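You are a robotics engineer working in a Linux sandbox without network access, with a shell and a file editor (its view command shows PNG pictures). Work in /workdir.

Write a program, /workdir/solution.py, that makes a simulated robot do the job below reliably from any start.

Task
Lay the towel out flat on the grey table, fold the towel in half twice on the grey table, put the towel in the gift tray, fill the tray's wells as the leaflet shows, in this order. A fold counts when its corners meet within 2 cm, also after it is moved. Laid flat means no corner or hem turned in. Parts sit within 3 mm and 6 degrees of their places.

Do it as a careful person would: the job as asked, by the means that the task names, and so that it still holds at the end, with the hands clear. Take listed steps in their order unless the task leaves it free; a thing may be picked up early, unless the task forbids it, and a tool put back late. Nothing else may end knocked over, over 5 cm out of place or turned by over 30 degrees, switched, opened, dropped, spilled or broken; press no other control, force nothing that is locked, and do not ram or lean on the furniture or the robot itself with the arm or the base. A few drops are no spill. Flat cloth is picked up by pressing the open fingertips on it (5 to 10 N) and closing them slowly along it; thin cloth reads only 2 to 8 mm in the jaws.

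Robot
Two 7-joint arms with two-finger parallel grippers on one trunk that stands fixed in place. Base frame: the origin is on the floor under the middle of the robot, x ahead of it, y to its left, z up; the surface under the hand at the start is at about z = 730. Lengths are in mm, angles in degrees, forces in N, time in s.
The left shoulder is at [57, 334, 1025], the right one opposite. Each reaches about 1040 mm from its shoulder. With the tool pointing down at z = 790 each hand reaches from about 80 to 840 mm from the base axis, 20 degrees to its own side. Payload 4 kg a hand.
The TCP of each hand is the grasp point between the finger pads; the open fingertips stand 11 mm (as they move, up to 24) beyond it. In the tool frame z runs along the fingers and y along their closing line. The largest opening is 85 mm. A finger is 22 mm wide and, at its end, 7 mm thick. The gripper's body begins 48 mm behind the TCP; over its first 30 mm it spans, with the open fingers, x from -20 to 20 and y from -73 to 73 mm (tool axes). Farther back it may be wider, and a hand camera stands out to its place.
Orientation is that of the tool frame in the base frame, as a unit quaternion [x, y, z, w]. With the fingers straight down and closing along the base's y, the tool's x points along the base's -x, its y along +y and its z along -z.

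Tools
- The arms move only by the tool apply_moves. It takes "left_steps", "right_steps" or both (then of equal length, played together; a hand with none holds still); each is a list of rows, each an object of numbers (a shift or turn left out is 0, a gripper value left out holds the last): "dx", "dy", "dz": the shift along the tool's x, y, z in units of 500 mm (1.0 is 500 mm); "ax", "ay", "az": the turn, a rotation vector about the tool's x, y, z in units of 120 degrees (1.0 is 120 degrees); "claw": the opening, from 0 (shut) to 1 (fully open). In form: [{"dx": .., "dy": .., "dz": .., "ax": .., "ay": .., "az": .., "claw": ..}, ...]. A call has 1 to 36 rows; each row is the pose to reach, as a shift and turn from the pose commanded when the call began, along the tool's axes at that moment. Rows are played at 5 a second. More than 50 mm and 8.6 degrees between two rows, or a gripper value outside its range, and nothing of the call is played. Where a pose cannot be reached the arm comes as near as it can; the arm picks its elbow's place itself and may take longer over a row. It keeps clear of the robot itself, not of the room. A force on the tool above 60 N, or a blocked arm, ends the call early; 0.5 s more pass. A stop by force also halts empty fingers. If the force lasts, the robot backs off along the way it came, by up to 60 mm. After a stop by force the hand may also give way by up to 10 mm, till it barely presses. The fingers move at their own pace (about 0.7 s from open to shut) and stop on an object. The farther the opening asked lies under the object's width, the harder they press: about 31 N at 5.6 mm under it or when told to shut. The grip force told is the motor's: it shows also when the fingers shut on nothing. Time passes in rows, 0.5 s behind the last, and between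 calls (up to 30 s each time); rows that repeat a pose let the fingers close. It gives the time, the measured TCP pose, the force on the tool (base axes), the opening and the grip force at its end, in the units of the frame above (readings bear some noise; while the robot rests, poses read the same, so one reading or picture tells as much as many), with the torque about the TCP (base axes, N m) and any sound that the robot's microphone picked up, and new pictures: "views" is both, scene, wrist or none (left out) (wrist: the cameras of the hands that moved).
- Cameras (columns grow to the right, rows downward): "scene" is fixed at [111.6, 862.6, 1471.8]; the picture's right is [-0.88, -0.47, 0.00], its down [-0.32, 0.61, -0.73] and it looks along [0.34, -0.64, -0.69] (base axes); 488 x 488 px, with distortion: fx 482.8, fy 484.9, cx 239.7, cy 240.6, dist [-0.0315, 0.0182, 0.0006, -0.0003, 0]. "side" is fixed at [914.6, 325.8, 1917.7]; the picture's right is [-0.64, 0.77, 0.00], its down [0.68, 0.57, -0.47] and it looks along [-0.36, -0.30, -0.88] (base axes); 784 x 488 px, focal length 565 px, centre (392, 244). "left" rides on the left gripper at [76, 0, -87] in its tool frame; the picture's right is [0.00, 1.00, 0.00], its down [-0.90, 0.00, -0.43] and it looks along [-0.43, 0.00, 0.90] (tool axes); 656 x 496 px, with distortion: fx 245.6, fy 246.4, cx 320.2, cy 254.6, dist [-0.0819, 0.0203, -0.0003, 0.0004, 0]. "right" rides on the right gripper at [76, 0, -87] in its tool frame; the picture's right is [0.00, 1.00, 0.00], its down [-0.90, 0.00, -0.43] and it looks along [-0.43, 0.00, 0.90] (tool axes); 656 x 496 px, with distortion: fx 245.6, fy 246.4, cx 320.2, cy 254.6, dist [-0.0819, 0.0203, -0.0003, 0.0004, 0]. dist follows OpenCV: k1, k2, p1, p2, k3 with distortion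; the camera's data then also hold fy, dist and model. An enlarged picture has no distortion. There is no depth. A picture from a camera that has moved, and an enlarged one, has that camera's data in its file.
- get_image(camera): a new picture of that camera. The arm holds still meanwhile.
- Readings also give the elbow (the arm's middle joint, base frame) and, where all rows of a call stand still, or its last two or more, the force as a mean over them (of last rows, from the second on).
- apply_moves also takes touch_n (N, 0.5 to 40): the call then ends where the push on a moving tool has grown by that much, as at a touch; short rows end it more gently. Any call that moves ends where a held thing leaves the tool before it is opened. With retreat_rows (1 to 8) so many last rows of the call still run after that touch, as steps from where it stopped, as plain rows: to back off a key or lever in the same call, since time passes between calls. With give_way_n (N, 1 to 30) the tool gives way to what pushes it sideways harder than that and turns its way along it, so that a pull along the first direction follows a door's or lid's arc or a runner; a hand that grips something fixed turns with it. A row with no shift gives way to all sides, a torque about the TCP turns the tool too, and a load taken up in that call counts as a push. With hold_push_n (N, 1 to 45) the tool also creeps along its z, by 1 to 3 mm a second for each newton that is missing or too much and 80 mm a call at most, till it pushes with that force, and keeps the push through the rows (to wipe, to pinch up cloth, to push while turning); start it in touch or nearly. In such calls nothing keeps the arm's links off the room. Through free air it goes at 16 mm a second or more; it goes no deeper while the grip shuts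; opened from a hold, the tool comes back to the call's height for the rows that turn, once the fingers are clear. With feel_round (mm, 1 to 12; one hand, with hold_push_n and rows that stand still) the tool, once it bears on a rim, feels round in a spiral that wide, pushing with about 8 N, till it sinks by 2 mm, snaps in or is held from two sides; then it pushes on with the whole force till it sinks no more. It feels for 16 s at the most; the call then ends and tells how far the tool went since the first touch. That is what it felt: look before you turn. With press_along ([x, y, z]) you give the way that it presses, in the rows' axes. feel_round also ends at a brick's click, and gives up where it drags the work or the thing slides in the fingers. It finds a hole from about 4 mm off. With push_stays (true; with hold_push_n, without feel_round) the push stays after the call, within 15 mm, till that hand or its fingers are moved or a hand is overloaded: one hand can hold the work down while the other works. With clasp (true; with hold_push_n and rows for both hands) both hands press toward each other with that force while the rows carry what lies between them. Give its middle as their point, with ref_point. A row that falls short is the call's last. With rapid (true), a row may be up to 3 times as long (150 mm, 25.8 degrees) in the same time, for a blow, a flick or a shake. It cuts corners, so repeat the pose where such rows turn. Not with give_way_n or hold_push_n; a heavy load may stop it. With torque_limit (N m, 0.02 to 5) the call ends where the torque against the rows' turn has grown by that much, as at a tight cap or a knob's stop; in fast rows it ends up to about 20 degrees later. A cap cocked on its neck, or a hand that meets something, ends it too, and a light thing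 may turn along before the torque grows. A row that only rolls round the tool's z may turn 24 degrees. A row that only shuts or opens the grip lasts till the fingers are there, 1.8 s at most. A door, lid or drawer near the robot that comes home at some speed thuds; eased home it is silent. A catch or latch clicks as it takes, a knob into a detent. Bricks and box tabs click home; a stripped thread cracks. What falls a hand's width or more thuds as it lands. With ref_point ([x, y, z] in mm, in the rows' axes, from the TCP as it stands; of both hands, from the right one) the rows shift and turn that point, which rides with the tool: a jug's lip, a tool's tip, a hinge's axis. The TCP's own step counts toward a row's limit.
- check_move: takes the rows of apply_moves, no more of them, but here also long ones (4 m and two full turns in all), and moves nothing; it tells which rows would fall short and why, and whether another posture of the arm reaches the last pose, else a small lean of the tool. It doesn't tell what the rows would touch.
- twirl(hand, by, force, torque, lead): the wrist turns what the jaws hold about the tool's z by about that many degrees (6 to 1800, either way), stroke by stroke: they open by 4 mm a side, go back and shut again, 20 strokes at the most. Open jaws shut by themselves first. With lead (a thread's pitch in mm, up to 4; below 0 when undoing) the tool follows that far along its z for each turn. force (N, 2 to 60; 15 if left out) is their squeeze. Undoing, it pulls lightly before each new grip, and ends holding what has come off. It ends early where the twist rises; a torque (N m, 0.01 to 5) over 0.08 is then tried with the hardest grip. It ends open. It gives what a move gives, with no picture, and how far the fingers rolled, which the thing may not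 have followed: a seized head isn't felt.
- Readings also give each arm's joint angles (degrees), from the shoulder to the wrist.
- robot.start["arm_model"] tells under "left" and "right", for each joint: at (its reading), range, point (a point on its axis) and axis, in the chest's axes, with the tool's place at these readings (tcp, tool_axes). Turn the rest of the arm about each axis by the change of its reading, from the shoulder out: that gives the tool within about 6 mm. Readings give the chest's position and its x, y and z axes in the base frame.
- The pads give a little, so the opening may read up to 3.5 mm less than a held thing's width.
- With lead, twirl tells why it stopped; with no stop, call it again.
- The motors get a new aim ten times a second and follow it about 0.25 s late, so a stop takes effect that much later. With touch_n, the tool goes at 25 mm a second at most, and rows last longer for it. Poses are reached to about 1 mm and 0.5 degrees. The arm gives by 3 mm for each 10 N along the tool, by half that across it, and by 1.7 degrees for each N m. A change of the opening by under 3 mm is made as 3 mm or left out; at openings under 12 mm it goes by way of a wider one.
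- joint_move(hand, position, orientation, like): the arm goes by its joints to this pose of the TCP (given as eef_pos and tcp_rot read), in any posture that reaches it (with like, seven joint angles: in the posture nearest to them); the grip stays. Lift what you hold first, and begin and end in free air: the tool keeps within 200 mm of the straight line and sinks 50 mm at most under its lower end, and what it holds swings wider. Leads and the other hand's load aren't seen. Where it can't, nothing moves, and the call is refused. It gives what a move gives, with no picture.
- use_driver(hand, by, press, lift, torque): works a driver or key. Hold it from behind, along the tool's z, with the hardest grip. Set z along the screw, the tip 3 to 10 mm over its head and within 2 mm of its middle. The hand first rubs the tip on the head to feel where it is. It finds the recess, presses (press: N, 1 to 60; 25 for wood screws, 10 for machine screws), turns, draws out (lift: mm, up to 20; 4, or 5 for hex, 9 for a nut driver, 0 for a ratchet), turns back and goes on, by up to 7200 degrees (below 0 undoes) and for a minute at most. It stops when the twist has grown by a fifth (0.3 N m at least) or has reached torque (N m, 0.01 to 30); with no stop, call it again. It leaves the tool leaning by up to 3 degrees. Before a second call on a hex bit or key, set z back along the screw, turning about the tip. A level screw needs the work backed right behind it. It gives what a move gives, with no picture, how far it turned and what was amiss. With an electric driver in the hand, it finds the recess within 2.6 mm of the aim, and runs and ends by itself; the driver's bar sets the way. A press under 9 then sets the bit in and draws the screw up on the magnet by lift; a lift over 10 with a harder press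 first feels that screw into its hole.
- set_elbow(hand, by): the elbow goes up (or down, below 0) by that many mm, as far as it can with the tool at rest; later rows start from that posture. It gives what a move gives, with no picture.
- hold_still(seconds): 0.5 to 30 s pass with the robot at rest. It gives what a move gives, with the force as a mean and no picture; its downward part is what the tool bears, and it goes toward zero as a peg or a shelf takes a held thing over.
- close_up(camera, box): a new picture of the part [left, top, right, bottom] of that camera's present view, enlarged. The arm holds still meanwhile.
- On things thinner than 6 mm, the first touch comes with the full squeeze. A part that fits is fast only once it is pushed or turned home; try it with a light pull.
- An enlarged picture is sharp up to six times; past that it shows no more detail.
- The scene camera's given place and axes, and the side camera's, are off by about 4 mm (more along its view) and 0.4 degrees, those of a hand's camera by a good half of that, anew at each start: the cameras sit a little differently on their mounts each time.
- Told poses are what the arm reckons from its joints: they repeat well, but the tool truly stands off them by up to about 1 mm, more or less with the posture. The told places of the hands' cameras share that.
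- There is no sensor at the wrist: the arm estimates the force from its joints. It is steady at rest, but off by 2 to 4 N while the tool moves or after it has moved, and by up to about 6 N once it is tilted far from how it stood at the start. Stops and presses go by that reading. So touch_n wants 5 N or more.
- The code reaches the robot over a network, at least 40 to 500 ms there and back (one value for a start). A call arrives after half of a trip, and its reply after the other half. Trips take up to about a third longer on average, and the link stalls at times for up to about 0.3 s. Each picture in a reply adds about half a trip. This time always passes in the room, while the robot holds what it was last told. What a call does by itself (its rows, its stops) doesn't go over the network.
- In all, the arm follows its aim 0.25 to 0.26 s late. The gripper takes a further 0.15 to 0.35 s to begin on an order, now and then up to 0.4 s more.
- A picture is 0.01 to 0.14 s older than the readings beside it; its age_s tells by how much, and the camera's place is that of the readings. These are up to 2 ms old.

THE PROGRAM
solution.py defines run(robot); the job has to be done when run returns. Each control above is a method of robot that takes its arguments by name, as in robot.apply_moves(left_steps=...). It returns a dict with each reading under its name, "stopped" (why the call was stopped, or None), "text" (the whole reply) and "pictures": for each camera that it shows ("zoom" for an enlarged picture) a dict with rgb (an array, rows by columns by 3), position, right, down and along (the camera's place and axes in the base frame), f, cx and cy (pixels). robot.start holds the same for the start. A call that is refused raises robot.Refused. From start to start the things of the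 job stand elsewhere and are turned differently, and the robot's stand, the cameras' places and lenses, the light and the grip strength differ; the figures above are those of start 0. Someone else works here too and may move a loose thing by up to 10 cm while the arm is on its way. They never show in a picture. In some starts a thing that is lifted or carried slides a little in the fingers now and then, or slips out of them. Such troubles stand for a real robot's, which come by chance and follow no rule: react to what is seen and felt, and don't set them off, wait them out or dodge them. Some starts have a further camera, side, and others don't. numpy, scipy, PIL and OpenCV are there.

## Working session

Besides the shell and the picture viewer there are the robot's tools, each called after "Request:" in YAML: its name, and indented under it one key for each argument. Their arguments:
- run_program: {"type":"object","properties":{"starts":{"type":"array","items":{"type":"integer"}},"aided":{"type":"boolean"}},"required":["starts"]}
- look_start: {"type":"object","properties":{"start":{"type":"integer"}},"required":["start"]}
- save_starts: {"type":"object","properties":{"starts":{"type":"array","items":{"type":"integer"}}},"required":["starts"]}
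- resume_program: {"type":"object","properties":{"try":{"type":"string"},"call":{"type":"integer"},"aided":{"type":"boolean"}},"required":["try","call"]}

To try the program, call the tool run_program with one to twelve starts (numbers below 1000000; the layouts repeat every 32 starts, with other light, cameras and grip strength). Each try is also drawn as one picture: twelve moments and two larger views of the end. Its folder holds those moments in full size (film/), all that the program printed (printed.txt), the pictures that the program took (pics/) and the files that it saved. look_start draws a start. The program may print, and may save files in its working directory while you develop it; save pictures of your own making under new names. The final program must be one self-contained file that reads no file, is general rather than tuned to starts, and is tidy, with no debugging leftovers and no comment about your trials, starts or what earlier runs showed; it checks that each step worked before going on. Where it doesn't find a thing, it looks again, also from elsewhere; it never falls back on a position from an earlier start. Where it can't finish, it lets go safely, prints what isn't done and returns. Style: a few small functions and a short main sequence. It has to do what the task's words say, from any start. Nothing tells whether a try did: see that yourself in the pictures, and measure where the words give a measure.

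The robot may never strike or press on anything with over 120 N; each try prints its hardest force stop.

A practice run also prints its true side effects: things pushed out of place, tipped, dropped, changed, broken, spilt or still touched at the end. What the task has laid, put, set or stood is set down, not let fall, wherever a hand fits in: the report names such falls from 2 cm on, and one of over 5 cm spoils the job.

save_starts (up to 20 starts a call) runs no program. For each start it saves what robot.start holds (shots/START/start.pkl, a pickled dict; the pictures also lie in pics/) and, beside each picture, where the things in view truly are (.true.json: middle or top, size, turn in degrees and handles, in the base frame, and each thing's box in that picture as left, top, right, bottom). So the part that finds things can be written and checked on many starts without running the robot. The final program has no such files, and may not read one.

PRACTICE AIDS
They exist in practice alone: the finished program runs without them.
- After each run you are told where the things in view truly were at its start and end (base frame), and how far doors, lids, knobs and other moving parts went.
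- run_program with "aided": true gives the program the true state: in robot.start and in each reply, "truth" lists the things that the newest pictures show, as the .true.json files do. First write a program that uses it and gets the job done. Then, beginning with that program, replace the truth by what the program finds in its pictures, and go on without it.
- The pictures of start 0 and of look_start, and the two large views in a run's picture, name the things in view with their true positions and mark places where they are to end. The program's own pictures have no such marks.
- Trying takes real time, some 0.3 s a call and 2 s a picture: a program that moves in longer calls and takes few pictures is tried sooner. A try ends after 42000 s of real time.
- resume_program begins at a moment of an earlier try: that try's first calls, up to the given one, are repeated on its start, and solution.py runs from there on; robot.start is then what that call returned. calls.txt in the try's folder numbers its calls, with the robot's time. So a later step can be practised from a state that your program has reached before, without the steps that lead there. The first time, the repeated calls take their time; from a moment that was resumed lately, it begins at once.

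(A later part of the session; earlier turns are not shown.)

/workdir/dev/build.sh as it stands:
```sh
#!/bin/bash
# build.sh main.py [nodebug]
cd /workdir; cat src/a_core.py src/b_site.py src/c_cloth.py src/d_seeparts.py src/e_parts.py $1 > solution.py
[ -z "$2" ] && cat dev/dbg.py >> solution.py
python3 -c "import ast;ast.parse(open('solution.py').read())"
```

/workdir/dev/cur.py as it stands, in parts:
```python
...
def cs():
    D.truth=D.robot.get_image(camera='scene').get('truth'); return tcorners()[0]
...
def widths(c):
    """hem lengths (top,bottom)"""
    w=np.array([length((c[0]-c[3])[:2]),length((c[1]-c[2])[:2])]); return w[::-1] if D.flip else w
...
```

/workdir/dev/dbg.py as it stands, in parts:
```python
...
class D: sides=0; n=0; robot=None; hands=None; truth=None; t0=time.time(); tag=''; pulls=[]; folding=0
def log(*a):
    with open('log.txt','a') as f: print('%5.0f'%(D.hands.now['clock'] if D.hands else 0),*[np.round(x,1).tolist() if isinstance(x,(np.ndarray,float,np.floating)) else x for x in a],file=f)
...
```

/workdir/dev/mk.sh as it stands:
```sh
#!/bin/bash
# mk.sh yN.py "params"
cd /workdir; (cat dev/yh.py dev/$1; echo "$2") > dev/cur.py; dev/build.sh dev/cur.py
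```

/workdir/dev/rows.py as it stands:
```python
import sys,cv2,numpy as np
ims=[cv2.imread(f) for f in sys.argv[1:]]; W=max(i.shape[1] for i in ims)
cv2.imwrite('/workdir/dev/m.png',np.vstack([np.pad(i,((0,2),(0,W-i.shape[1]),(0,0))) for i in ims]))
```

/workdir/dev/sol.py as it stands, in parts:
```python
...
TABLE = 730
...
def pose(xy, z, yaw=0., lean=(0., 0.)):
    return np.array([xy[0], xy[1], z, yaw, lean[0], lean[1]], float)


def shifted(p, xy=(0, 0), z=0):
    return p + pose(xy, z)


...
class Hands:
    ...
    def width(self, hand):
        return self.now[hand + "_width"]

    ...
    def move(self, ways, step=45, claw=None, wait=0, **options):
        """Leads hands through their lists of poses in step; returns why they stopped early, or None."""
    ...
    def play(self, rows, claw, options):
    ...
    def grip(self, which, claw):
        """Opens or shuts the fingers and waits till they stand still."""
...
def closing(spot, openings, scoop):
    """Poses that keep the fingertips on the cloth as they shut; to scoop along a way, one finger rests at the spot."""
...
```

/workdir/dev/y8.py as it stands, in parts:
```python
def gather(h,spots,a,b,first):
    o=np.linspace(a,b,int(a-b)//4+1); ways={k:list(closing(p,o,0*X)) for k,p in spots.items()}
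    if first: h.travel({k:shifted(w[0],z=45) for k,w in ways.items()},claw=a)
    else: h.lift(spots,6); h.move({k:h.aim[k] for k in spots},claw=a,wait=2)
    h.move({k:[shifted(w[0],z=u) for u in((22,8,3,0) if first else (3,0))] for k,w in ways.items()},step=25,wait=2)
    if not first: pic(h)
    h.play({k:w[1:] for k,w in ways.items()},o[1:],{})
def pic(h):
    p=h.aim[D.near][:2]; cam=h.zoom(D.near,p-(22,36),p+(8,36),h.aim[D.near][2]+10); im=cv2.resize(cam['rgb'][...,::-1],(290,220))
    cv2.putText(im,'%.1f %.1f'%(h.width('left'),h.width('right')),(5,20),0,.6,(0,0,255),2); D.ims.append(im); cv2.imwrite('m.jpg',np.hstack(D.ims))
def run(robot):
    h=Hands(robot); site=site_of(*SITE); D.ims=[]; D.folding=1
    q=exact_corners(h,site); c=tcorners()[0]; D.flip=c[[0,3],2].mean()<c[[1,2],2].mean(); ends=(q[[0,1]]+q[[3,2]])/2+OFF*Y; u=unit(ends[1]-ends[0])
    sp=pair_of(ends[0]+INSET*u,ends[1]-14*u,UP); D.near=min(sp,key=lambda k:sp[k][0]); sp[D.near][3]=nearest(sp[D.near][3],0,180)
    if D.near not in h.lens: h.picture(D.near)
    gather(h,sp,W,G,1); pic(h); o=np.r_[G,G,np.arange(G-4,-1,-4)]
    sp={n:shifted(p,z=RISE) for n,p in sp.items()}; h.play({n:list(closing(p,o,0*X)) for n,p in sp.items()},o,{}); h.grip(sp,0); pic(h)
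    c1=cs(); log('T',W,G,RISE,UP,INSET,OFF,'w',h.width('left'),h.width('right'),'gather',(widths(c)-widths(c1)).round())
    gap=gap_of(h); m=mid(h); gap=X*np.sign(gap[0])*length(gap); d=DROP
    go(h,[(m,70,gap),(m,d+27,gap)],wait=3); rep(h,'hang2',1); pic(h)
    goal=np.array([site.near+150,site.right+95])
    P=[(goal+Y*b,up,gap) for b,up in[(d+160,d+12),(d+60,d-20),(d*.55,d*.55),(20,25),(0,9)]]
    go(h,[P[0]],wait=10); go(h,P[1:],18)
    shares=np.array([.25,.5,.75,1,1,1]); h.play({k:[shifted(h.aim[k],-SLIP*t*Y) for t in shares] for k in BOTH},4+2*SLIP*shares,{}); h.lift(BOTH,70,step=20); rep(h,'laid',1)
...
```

Request:
resume_program:
  try: "050_start6"
  call: 127
  aided: true

```text
start 6: the program ran to its end; ended at 373 s after 24 calls; force stops 0; side effects: none; picture: runs/068_start6/film.png
truly, at the start (base frame, mm): towel middle [497.0, -68.0, 756.0], its own corners [[511.0, 44.0, 731.0], [452.0, -47.0, 731.0], [393.0, -111.0, 743.0], [596.0, -40.0, 731.0]], 21% lying open; grey table top [565.0, -45.0, 730.0], turned -90.0 degrees; gift tray top [425.0, -349.0, 735.0], turned -90.0 degrees; cedar block middle [326.0, 319.0, 752.0], turned -8.0 degrees; cedar block middle [380.0, 304.0, 752.0], turned 8.0 degrees; soap bar middle [298.0, 372.0, 752.0], turned 112.0 degrees; teal mending spool middle [658.0, 248.0, 753.0], turned 84.0 degrees; yellow mending spool middle [512.0, 356.0, 753.0], turned -8.0 degrees; cream mending spool middle [717.0, 111.0, 753.0], turned 107.0 degrees; gift tray leaflet middle [734.0, -264.0, 863.0], turned -79.0 degrees; gift tray middle [425.0, -375.0, 745.0], turned -90.0 degrees
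truly, at the end (base frame, mm): towel middle [385.0, -91.0, 734.0], its own corners [[281.0, -21.0, 739.0], [285.0, -25.0, 731.0], [298.0, -4.0, 731.0], [289.0, -31.0, 731.0]], 27% lying open; grey table top [565.0, -45.0, 730.0], turned -90.0 degrees; gift tray top [425.0, -349.0, 735.0], turned -90.0 degrees; cedar block middle [391.0, 387.0, 752.0], turned 3.0 degrees; cedar block middle [570.0, 417.0, 752.0], turned 23.0 degrees; soap bar middle [298.0, 372.0, 752.0], turned 112.0 degrees; teal mending spool middle [658.0, 248.0, 753.0], turned 84.0 degrees; yellow mending spool middle [512.0, 356.0, 753.0], turned -8.0 degrees; cream mending spool middle [717.0, 111.0, 753.0], turned 107.0 degrees; gift tray leaflet middle [734.0, -264.0, 863.0], turned -79.0 degrees; gift tray middle [425.0, -375.0, 745.0], turned -90.0 degrees
```

```bash
cd /workdir; cat runs/06[78]_start6/log.txt | grep -v END; python3 dev/rows.py runs/06[78]_start6/m.jpg
```

```text
  352 T 44 20 6 0 9 2 w 2.3 4.9 gather [28.0, 17.0]
  357   L hang2 36,-18,14 -48,-58,-12 -14,54,-12 26,24,10 max 117 w 2.3 4.9
  374   L laid 51,9,2 -60,-53,-1 -34,32,-1 42,13,-1 max 127 w 40.0 40.3
  351 T 72 24 9 0 9 1 w 3.6 3.2 gather [57.0, 51.0]
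  356   L hang2 9,-24,8 1,6,11 -7,6,-20 -2,12,1 max 44 w 3.6 3.2
  372   L laid 7,1,6 3,5,-2 -10,-16,-2 -1,11,-2 max 28 w 40.3 40.3
```

View /workdir/dev/m.png

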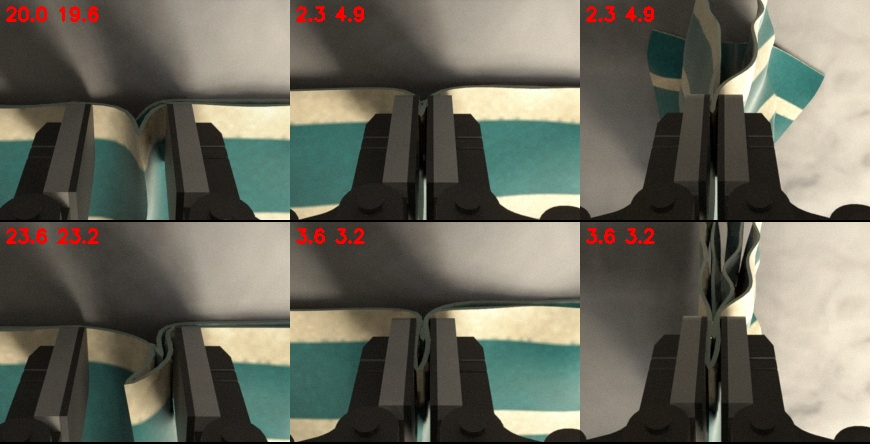

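```bash
cd /workdir; python3 - <<'EOF'
s=open('dev/y8.py').read()
a=s.index("    gather(h,sp,W,G,1)"); b=s.index("    c1=cs()")
s=s[:a]+"""    n=D.near; p=shifted(sp[n],S/2*Y); gather(h,{n:p},W,G,1); o=np.r_[G,G,np.arange(G-4,-1,-4)]
    p=shifted(p,z=RISE); h.play({n:list(closing(p,o,0*X))},o,{}); h.grip([n],0); log('top',h.width(n))
    h.move({n:[shifted(p,z=20),shifted(p,BACK*u-S*Y,20),shifted(p,BACK*u-S*Y,0)]},step=12); h.move({n:h.aim[n]},claw=30,wait=1); h.move({n:shifted(h.aim[n],-BACK*u,35)}); pic(h)
    sp[n]=pose(ends[0]+LOW*u-S/2*Y,TABLE-1,sp[n][3]); gather(h,sp,W2,0,1); h.grip(sp,0); pic(h)
"""+s[b:]
open('dev/y9.py','w').write(s)
EOF
dev/mk.sh y9.py "G=20;RISE=6;OFF=0;INSET=12;S=6;BACK=18;LOW=0;W2=40"
```

```text
(no output)
```

Request:
resume_program:
  try: "050_start6"
  call: 127
  aided: true

```text
start 6: the program ran to its end; ended at 389 s after 31 calls; force stops 0; side effects: none; picture: runs/069_start6/film.png
truly, at the start (base frame, mm): towel middle [497.0, -68.0, 756.0], its own corners [[511.0, 44.0, 731.0], [452.0, -47.0, 731.0], [393.0, -111.0, 743.0], [596.0, -40.0, 731.0]], 21% lying open; grey table top [565.0, -45.0, 730.0], turned -90.0 degrees; gift tray top [425.0, -349.0, 735.0], turned -90.0 degrees; cedar block middle [326.0, 319.0, 752.0], turned -8.0 degrees; cedar block middle [380.0, 304.0, 752.0], turned 8.0 degrees; soap bar middle [298.0, 372.0, 752.0], turned 112.0 degrees; teal mending spool middle [658.0, 248.0, 753.0], turned 84.0 degrees; yellow mending spool middle [512.0, 356.0, 753.0], turned -8.0 degrees; cream mending spool middle [717.0, 111.0, 753.0], turned 107.0 degrees; gift tray leaflet middle [734.0, -264.0, 863.0], turned -79.0 degrees; gift tray middle [425.0, -375.0, 745.0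], turned -90.0 degrees
truly, at the end (base frame, mm): towel middle [383.0, -84.0, 734.0], its own corners [[277.0, -25.0, 737.0], [287.0, -12.0, 731.0], [278.0, -15.0, 731.0], [280.0, -39.0, 731.0]], 27% lying open; grey table top [565.0, -45.0, 730.0], turned -90.0 degrees; gift tray top [425.0, -349.0, 735.0], turned -90.0 degrees; cedar block middle [391.0, 387.0, 752.0], turned 3.0 degrees; cedar block middle [570.0, 417.0, 752.0], turned 23.0 degrees; soap bar middle [298.0, 372.0, 752.0], turned 112.0 degrees; teal mending spool middle [658.0, 248.0, 753.0], turned 84.0 degrees; yellow mending spool middle [512.0, 356.0, 753.0], turned -8.0 degrees; cream mending spool middle [717.0, 111.0, 753.0], turned 107.0 degrees; gift tray leaflet middle [734.0, -264.0, 863.0], turned -79.0 degrees; gift tray middle [425.0, -375.0, 745.0], turned -90.0 degrees
```

```bash
cd /workdir; cat runs/069_start6/log.txt | grep -v END
```

```text
  349 top 2.3
  366 T 44 20 6 0 12 0 w 2.9 2.9 gather [74.0, 35.0]
  372   L hang2 6,-27,10 -8,7,-7 5,8,-11 -2,11,7 max 40 w 2.9 2.9
  389   L laid 4,2,4 -6,-11,-2 2,-8,-2 0,16,-2 max 27 w 39.6 40.0
```

View /workdir/runs/069_start6/m.jpg

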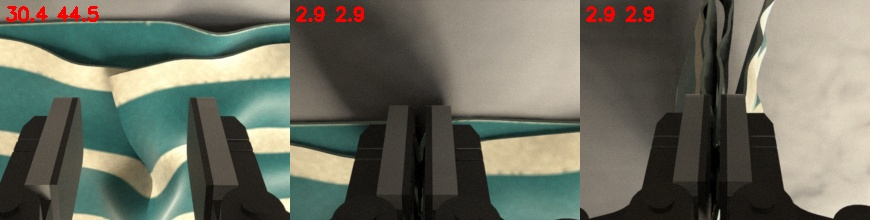

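```bash
cd /workdir; dev/mk.sh y9.py "G=20;RISE=6;OFF=0;INSET=12;S=6;BACK=32;LOW=-1;W2=40"
```

```text
(no output)
```

Request:
resume_program:
  try: "050_start6"
  call: 127
  aided: true

```text
start 6: the program ran to its end; ended at 390 s after 31 calls; force stops 0; side effects: none; picture: runs/070_start6/film.png
truly, at the start (base frame, mm): towel middle [497.0, -68.0, 756.0], its own corners [[511.0, 44.0, 731.0], [452.0, -47.0, 731.0], [393.0, -111.0, 743.0], [596.0, -40.0, 731.0]], 21% lying open; grey table top [565.0, -45.0, 730.0], turned -90.0 degrees; gift tray top [425.0, -349.0, 735.0], turned -90.0 degrees; cedar block middle [326.0, 319.0, 752.0], turned -8.0 degrees; cedar block middle [380.0, 304.0, 752.0], turned 8.0 degrees; soap bar middle [298.0, 372.0, 752.0], turned 112.0 degrees; teal mending spool middle [658.0, 248.0, 753.0], turned 84.0 degrees; yellow mending spool middle [512.0, 356.0, 753.0], turned -8.0 degrees; cream mending spool middle [717.0, 111.0, 753.0], turned 107.0 degrees; gift tray leaflet middle [734.0, -264.0, 863.0], turned -79.0 degrees; gift tray middle [425.0, -375.0, 745.0], turned -90.0 degrees
truly, at the end (base frame, mm): towel middle [394.0, -79.0, 735.0], its own corners [[290.0, -12.0, 741.0], [294.0, -9.0, 732.0], [294.0, -8.0, 731.0], [307.0, -13.0, 731.0]], 26% lying open; grey table top [565.0, -45.0, 730.0], turned -90.0 degrees; gift tray top [425.0, -349.0, 735.0], turned -90.0 degrees; cedar block middle [391.0, 387.0, 752.0], turned 3.0 degrees; cedar block middle [570.0, 417.0, 752.0], turned 23.0 degrees; soap bar middle [298.0, 372.0, 752.0], turned 112.0 degrees; teal mending spool middle [658.0, 248.0, 753.0], turned 84.0 degrees; yellow mending spool middle [512.0, 356.0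, 753.0], turned -8.0 degrees; cream mending spool middle [717.0, 111.0, 753.0], turned 107.0 degrees; gift tray leaflet middle [734.0, -264.0, 863.0], turned -79.0 degrees; gift tray middle [425.0, -375.0, 745.0], turned -90.0 degrees
```

```bash
cd /workdir; cat runs/070_start6/log.txt | grep -v END
```

```text
  349 top 2.3
  367 T 44 20 6 0 12 0 w 2.3 2.3 gather [79.0, 38.0]
  372   L hang2 10,-23,11 0,4,2 3,6,-7 -12,12,-7 max 45 w 2.0 2.3
  390   L laid 6,2,7 2,-2,-2 2,-2,-3 -11,2,-3 max 19 w 40.0 40.3
```

View /workdir/runs/070_start6/m.jpg

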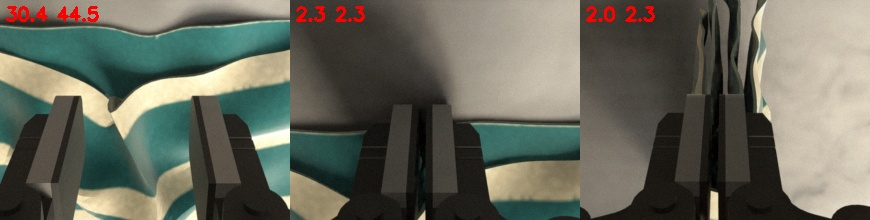

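```bash
cd /workdir; python3 - <<'EOF'
s=open('dev/y9.py').read()
a=s.index("    h.move({n:[shifted(p,z=20)"); b=s.index("    sp[n]=pose(")
s=s[:a]+"""    q=shifted(p,BACK*u-DEL*Y,DOWN-RISE); h.move({n:[shifted(p,z=16),shifted(q,z=22),shifted(q,z=8),q]},step=12); o=np.arange(8,W3+1,4)
    h.play({n:list(closing(q,o,0*X))},o,{}); h.move({n:[h.aim[n],h.aim[n],shifted(h.aim[n],z=12),shifted(h.aim[n],-BACK*u,35)]}); pic(h); log('after',widths(c)-widths(cs()))
"""+s[b:]
open('dev/y10.py','w').write(s)
EOF
dev/mk.sh y10.py "G=20;RISE=6;OFF=0;INSET=12;S=0;DEL=0;BACK=30;LOW=-1;W2=44;W3=36;DOWN=1"
```

```text
(no output)
```

Request:
resume_program:
  try: "050_start6"
  call: 127
  aided: true

```text
start 6: the program ran to its end; ended at 395 s after 34 calls; force stops 0; side effects: none; picture: runs/071_start6/film.png
truly, at the start (base frame, mm): towel middle [497.0, -68.0, 756.0], its own corners [[511.0, 44.0, 731.0], [452.0, -47.0, 731.0], [393.0, -111.0, 743.0], [596.0, -40.0, 731.0]], 21% lying open; grey table top [565.0, -45.0, 730.0], turned -90.0 degrees; gift tray top [425.0, -349.0, 735.0], turned -90.0 degrees; cedar block middle [326.0, 319.0, 752.0], turned -8.0 degrees; cedar block middle [380.0, 304.0, 752.0], turned 8.0 degrees; soap bar middle [298.0, 372.0, 752.0], turned 112.0 degrees; teal mending spool middle [658.0, 248.0, 753.0], turned 84.0 degrees; yellow mending spool middle [512.0, 356.0, 753.0], turned -8.0 degrees; cream mending spool middle [717.0, 111.0, 753.0], turned 107.0 degrees; gift tray leaflet middle [734.0, -264.0, 863.0], turned -79.0 degrees; gift tray middle [425.0, -375.0, 745.0], turned -90.0 degrees
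truly, at the end (base frame, mm): towel middle [440.0, -57.0, 739.0], its own corners [[394.0, 57.0, 731.0], [396.0, 50.0, 731.0], [403.0, -29.0, 731.0], [405.0, -29.0, 737.0]], 25% lying open; grey table top [565.0, -45.0, 730.0], turned -90.0 degrees; gift tray top [425.0, -349.0, 735.0], turned -90.0 degrees; cedar block middle [391.0, 387.0, 752.0], turned 3.0 degrees; cedar block middle [570.0, 417.0, 752.0], turned 23.0 degrees; soap bar middle [298.0, 372.0, 752.0], turned 112.0 degrees; teal mending spool middle [658.0, 248.0, 753.0], turned 84.0 degrees; yellow mending spool middle [512.0, 356.0, 753.0], turned -8.0 degrees; cream mending spool middle [717.0, 111.0, 753.0], turned 107.0 degrees; gift tray leaflet middle [734.0, -264.0, 863.0], turned -79.0 degrees; gift tray middle [425.0, -375.0, 745.0], turned -90.0 degrees
```

```bash
cd /workdir; cat runs/071_start6/log.txt | grep -v END
```

```text
  350 top 4.3
  358 after [30.0, 26.9]
  372 T 44 20 6 0 12 0 w 0.0 4.0 gather [20.0, 17.0]
  378   L hang2 11,-74,0 6,-70,-2 -9,76,-2 -9,69,4 max 151 w 0.0 4.0
  394   L laid 6,-45,-2 4,-38,-2 -4,41,-2 -6,41,4 max 86 w 40.0 40.0
```

View /workdir/runs/071_start6/m.jpg

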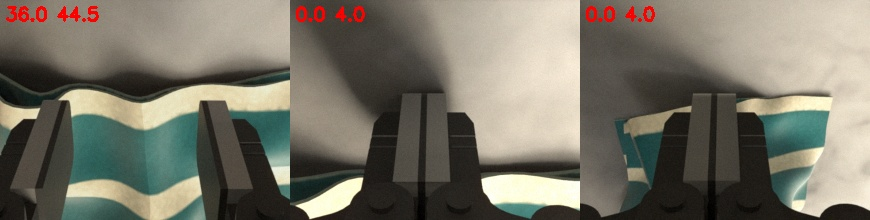

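```bash
cd /workdir; ls; ls dev | head -100; wc -l src/*; cat dev/build.sh; cat dev/dbg.py
```

```text
dev
pics
runs
shots
solution.py
src
start0
base.py
build.sh
cn.py
cn2.py
cn3.py
cn_034.pkl
cn_049.pkl
cur.py
dbg.py
e1.py
e2.py
e3.py
e4.py
e5.py
hm.pkl
hm.py
hm2.py
hm3.py
kin.py
lg.sh
m.png
m1.png
m2.png
mk.sh
mksol.sh
mont.py
rows.py
sh.sh
sol.py
src_before_B
summ.py
summ.txt
summ2.py
t1.py
t2.py
t3.py
t4.py
t5.py
t6.py
t7.py
t8.py
t9.py
tm.py
v1.py
v2.py
x1.py
x10.py
x11.py
x12.py
x13.py
x14.py
x15.py
x16.py
x17.py
x2.py
x3.py
x4.py
x5.py
x6.py
x7.py
x8.py
x9.py
xh.py
y1.py
y10.py
y2.py
y3.py
y4.py
y5.py
y6.py
y7.py
y8.py
y9.py
yh.py
  325 src/a_core.py
  118 src/b_site.py
  397 src/c_cloth.py
  143 src/d_seeparts.py
  289 src/e_parts.py
   36 src/f_main.py
 1308 total
#!/bin/bash
# build.sh main.py [nodebug]
cd /workdir; cat src/a_core.py src/b_site.py src/c_cloth.py src/d_seeparts.py src/e_parts.py $1 > solution.py
[ -z "$2" ] && cat dev/dbg.py >> solution.py
python3 -c "import ast;ast.parse(open('solution.py').read())"
# ---- debug wrapper (never part of the final program)
import pickle, time, functools
class D: sides=0; n=0; robot=None; hands=None; truth=None; t0=time.time(); tag=''; pulls=[]; folding=0
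def log(*a):
    with open('log.txt','a') as f: print('%5.0f'%(D.hands.now['clock'] if D.hands else 0),*[np.round(x,1).tolist() if isinstance(x,(np.ndarray,float,np.floating)) else x for x in a],file=f)
def true(name,cam='scene'):
    r=D.robot.get_image(camera=cam); return [t for t in r.get('truth') or [] if name in t['name']]
def tcorners():
    t=[t for t in D.truth or [] if t['name']=='towel']
    return (np.array(t[0]['own_corners']),t[0]['lies_open']) if t else (None,None)
def ttowel(tag=''):
    c,o=tcorners()
    if c is not None and tag=='hang': log('  hang z',(c[:,2]-730).astype(int).tolist())
    return c
def snap(name,P=None,size=700,cam='scene'):
    if P is None: r=D.robot.get_image(camera=cam); p=r['pictures'][cam]
    else:
        if not hasattr(D,cam): setattr(D,cam,D.robot.get_image(camera=cam)['pictures'][cam])
        c=getattr(D,cam); px=project(c,np.array(P,float)); H,W=c['rgb'].shape[:2]
        s=min(size*c['f']/((np.array(P)-c['position'])@c['along'])/2,W/2-1); sy=s*H/W
        x=np.clip(px[0],s,W-s-1);y=np.clip(px[1],sy,H-sy-1)
        r=D.robot.close_up(camera=cam,box=[int(v) for v in(x-s,y-sy,x+s,y+sy)]); p=r['pictures']['zoom']
    D.truth=r.get('truth'); D.n+=1; cv2.imwrite('s%02d_%s.jpg'%(D.n,name),p['rgb'][...,::-1]); ttowel(name)
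class Spy:
    def __init__(s,r): s.r=r; s.start=r.start; s.Refused=r.Refused; s.calls=0
    def __getattr__(s,k):
        f=getattr(s.r,k)
        def g(**a):
            r=f(**a); s.calls+=1
            if r.get('truth') and r.get('pictures'): D.truth=r['truth']
            if r.get('stopped') and 'as much as was asked' not in r['stopped']: log('  STOP',r['stopped'].split(';')[0][11:],'at',np.array(r['left_eef_pos']),np.array(r['right_eef_pos']))
            return r
        return g
def keep(kind,**k):
    D.n+=1; name='s%02d_%s'%(D.n,kind); pickle.dump(dict(k,truth=D.truth),open(name+'.pkl','wb')); return name
def wrap(name,after):
    f=globals().get(name)
    def g(*a,**k):
        r=f(*a,**k); after(r,*a,**k); return r
    globals()[name]=g
_hi=Hands.__init__
def _hinit(s,r): _hi(s,r); D.hands=s
Hands.__init__=_hinit
_pl=Hands.play
def _play(s,rows,*a):
    r=_pl(s,rows,*a)
    if r=='fell short': log('  SHORT',*[x for h in rows for x in(h[0],rows[h][-1].round().astype(int).tolist(),'at',s.aim[h][:4].round().astype(int).tolist())],s.now['text'][s.now['text'].find('short')-60:][:200].replace('\n',' '))
    return r
Hands.play=_play
def gaps():
    c,o=tcorners()
    return '' if c is None else 'open %.2f '%o+(' '.join('%d,%d'%tuple((c[i]-c[j])[:2]) for i in range(4) for j in range(i+1,4) if length(c[i]-c[j])<100) if o>.35 else 'max %d'%max(length(a-b) for a in c for b in c))*D.folding
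_ti=Towel.__init__
def _tinit(s,cam,*a,**k):
    name=keep('towel',cam=cam,args=a); _ti(s,cam,*a,**k); s.name=name
    if D.tag or s.mask is None: return
    im=s.plan.rgb[...,::-1].copy(); cv2.polylines(im,[outline(s.mask)],True,(0,0,255))
    c=ttowel()
    for i,q in enumerate(c if c is not None else []): cv2.circle(im,tuple(int(v) for v in q[:2]-s.plan.low),4,[(255,0,255),(0,255,255),(255,0,0),(0,255,0)][i],-1)
    s.im=im; cv2.imwrite(name+'.jpg',im.transpose(1,0,2)); q=s.corners()
    log(name,'#%d'%D.robot.calls,'share %.2f'%s.share,'sides',length(q-np.roll(q,-1,0)).round().astype(int).tolist(),'blunt %d'%max(length(s.ring-p).min() for p in q),gaps())
Towel.__init__=_tinit
_ec=exact_corners
def exact_corners(*a):
    D.tag='x'; r=_ec(*a); D.tag=''; return r
def _tips(r,t,*a):
    log('  hem %.2f span %d'%(r[1],length(r[0][0]-r[0][1])))
    for q in r[0]: cv2.circle(t.im,tuple(int(v) for v in q-t.plan.low),10,(0,0,255),2)
    cv2.imwrite(t.name+'.jpg',t.im.transpose(1,0,2))
wrap('best_tips',_tips)
_fo=fold
def fold(hands,spots,way,*a):
    c,_=tcorners(); D.folding=1
    if c is not None and way[0]:
        c=c[:,:2]; u=unit(spots['left'][:2]-spots['right'][:2]); m=[(c[i]+c[j])/2 for i in range(4) for j in range(i) if 370<length(c[i]-c[j])<440]
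        log('fold off',[round(float((p[:2]-min(m,key=lambda q:length(q-p[:2])))@across(u)),1) for p in spots.values()] if m else '')
    r=_fo(hands,spots,way,*a); r or log('  fold failed',hands.width('left'),hands.width('right')); return r
wrap('pinch',lambda r,h,spots,*a,**k:log('  pinch',*['%s(%d,%d) lean %d w %.1f F %d'%(n[0],*spots[n][:2],length(spots[n][4:]),h.width(n),h.force(n)[2]) for n in spots]))
wrap('stretch',lambda r,h,m:(log('  stretch',*D.pulls[:1],*D.pulls[1:][-5:],'w',h.width('left'),h.width('right')),open('pulls.txt','a').write(' '.join(D.pulls)+'\n'),D.pulls.clear()))
wrap('trail',lambda r,h,s,hand:log('  trail',hand))
wrap('draw_in',lambda r,*a:log('  draw_in'))
wrap('lay_down',lambda r,h,s,e:e and log('  to edge'))
def leaflet():
    r=D.robot.get_image(camera='scene'); t=[t for t in r.get('truth') or [] if 'leaf' in t['name'] and 'box' in t]
    if t:
        b=np.clip(t[0]['box'],0,487); cv2.imwrite('leaflet.jpg',D.robot.close_up(camera='scene',box=[int(b[0]),int((b[1]+b[3])/2-20),int(b[2]),int(b[3])])['pictures']['zoom']['rgb'][...,::-1])
_pi=parts_in
def parts_in(cam,low,high,fallen):
    name=keep('parts',cam=cam,args=(low,high),fallen=list(fallen)); D.spool=0; r=_pi(cam,low,high,fallen); o=[]
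    T=[t for t in D.truth or [] if any(k in t['name'] for k in('spool','cedar','soap'))]
    for p in r:
        t=min(T,key=lambda t:length(p.xy-t['centre'][:2]),default=None)
        o.append('%s%s(%d,%d)'%(p.name,'' if p.stands else '_LYING%d'%p.turn,*p.xy)+('' if t is None else '[%s %.0f]'%(t['name'][:2],length(p.xy-t['centre'][:2]))))
    ((o or D.spool) and log(name,' '.join(o),'m%.2f'%D.spool if D.spool else '')); return r
wrap('survey',lambda r,h,s,w,*a:log('survey',*['%s%s:%.1f'%(p.name,'' if p.stands else 'L',p.doubt) for p in r]))
wrap('grasp',lambda r,h,hand,g,w:r or log('  grasp failed',hand,g,h.width(hand)))
wrap('shake_out',lambda r,*a:(log('  shake_out'),setattr(D,'folding',0)))
wrap('lies_in_tray',lambda r,*a:log('  in tray',r,np.array(D.sides)))
_wv=well_in_view
def well_in_view(h,s,k):
    z=h.zoom; got=[]; h.zoom=lambda *a:(got.append(z(*a)),got[0])[1]
    r=_wv(h,s,k); del h.zoom; name=keep('well',cam=got[0],tray=s.tray.copy(),k=k); im=got[0]['rgb'][...,::-1].copy()
    for q in project(got[0],np.column_stack([r[0]+(well_rim(k)[0]-(WELLS[k][1],WELL_ROW))@turning(s.tray[2]).T,np.full(40,RIM)])): cv2.circle(im,tuple(int(v) for v in q),1,(255,0,0),-1)
    cv2.imwrite(name+'.jpg',im); r[1]>.65 or log('  well',k,r[0],'c %.2f'%r[1]); return r
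def _filled(r,h,s,k,*a):
    r or log('fill',k,r)
wrap('fill_well',_filled)
_mt=Site.measure_tray
def _mtr(s,*a): _mt(s,*a); log('tray',s.tray,'match %.2f contrast %.2f'%(D.match,D.contrast))
Site.measure_tray=_mtr
_un=Hands.untwist
def _unt(s):
    q={h:s.now[h+'_joint angles'] for h in BOTH}; _un(s)
    for h in BOTH:
        if q[h][1]<0 or abs(q[h][0])>110: log('  untwist',h,np.array(q[h]).astype(int).tolist(),np.array(s.now[h+'_joint angles']).astype(int).tolist())
Hands.untwist=_unt
def tpart(xy):
    t=[t for t in D.robot.get_image(camera='right').get('truth') or [] if any(k in t['name'] for k in('spool','cedar','soap'))]
    t=min(t,key=lambda t:length(xy-t['centre'][:2]),default=None); return t and (t['name'][:6],t['centre'],t['yaw'],t['tilt'])
_fi=fish_out
def fish_out(h,s,p):
    log('  fish',p.name,p.xy,'%d'%p.turn,np.array(p.size),'%.2f'%p.doubt,tpart(p.xy)); _fi(h,s,p)
wrap('stand_up',lambda r,h,p:log('  stand_up',p.name,tpart(p.xy) or [(t['name'][:6],t['tilt']) for t in true(p.name)]))
_si=Site.__init__
def _sinit(s,h): _si(s,h); log('site',s.tray,'%.2f'%D.match,s.near,s.far,s.right,s.left)
Site.__init__=_sinit
wrap('hands_clear',lambda r,h:leaflet())
wrap('out_of_tray',lambda r,*a:log('  out_of_tray'))
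wrap('insert',lambda r,h,s,k,seat:log('  insert',k,r,h.measured('right',-180)[:3]-seat[:3]))
_run=run
def run(robot):
    D.robot=Spy(robot)
    try: _run(D.robot)
    except Exception as e:
        import traceback; log("CRASH",repr(e),[(f.name,f.lineno) for f in traceback.extract_tb(e.__traceback__)][-4:])
    finally: log('END real %.0f'%(time.time()-D.t0))
```

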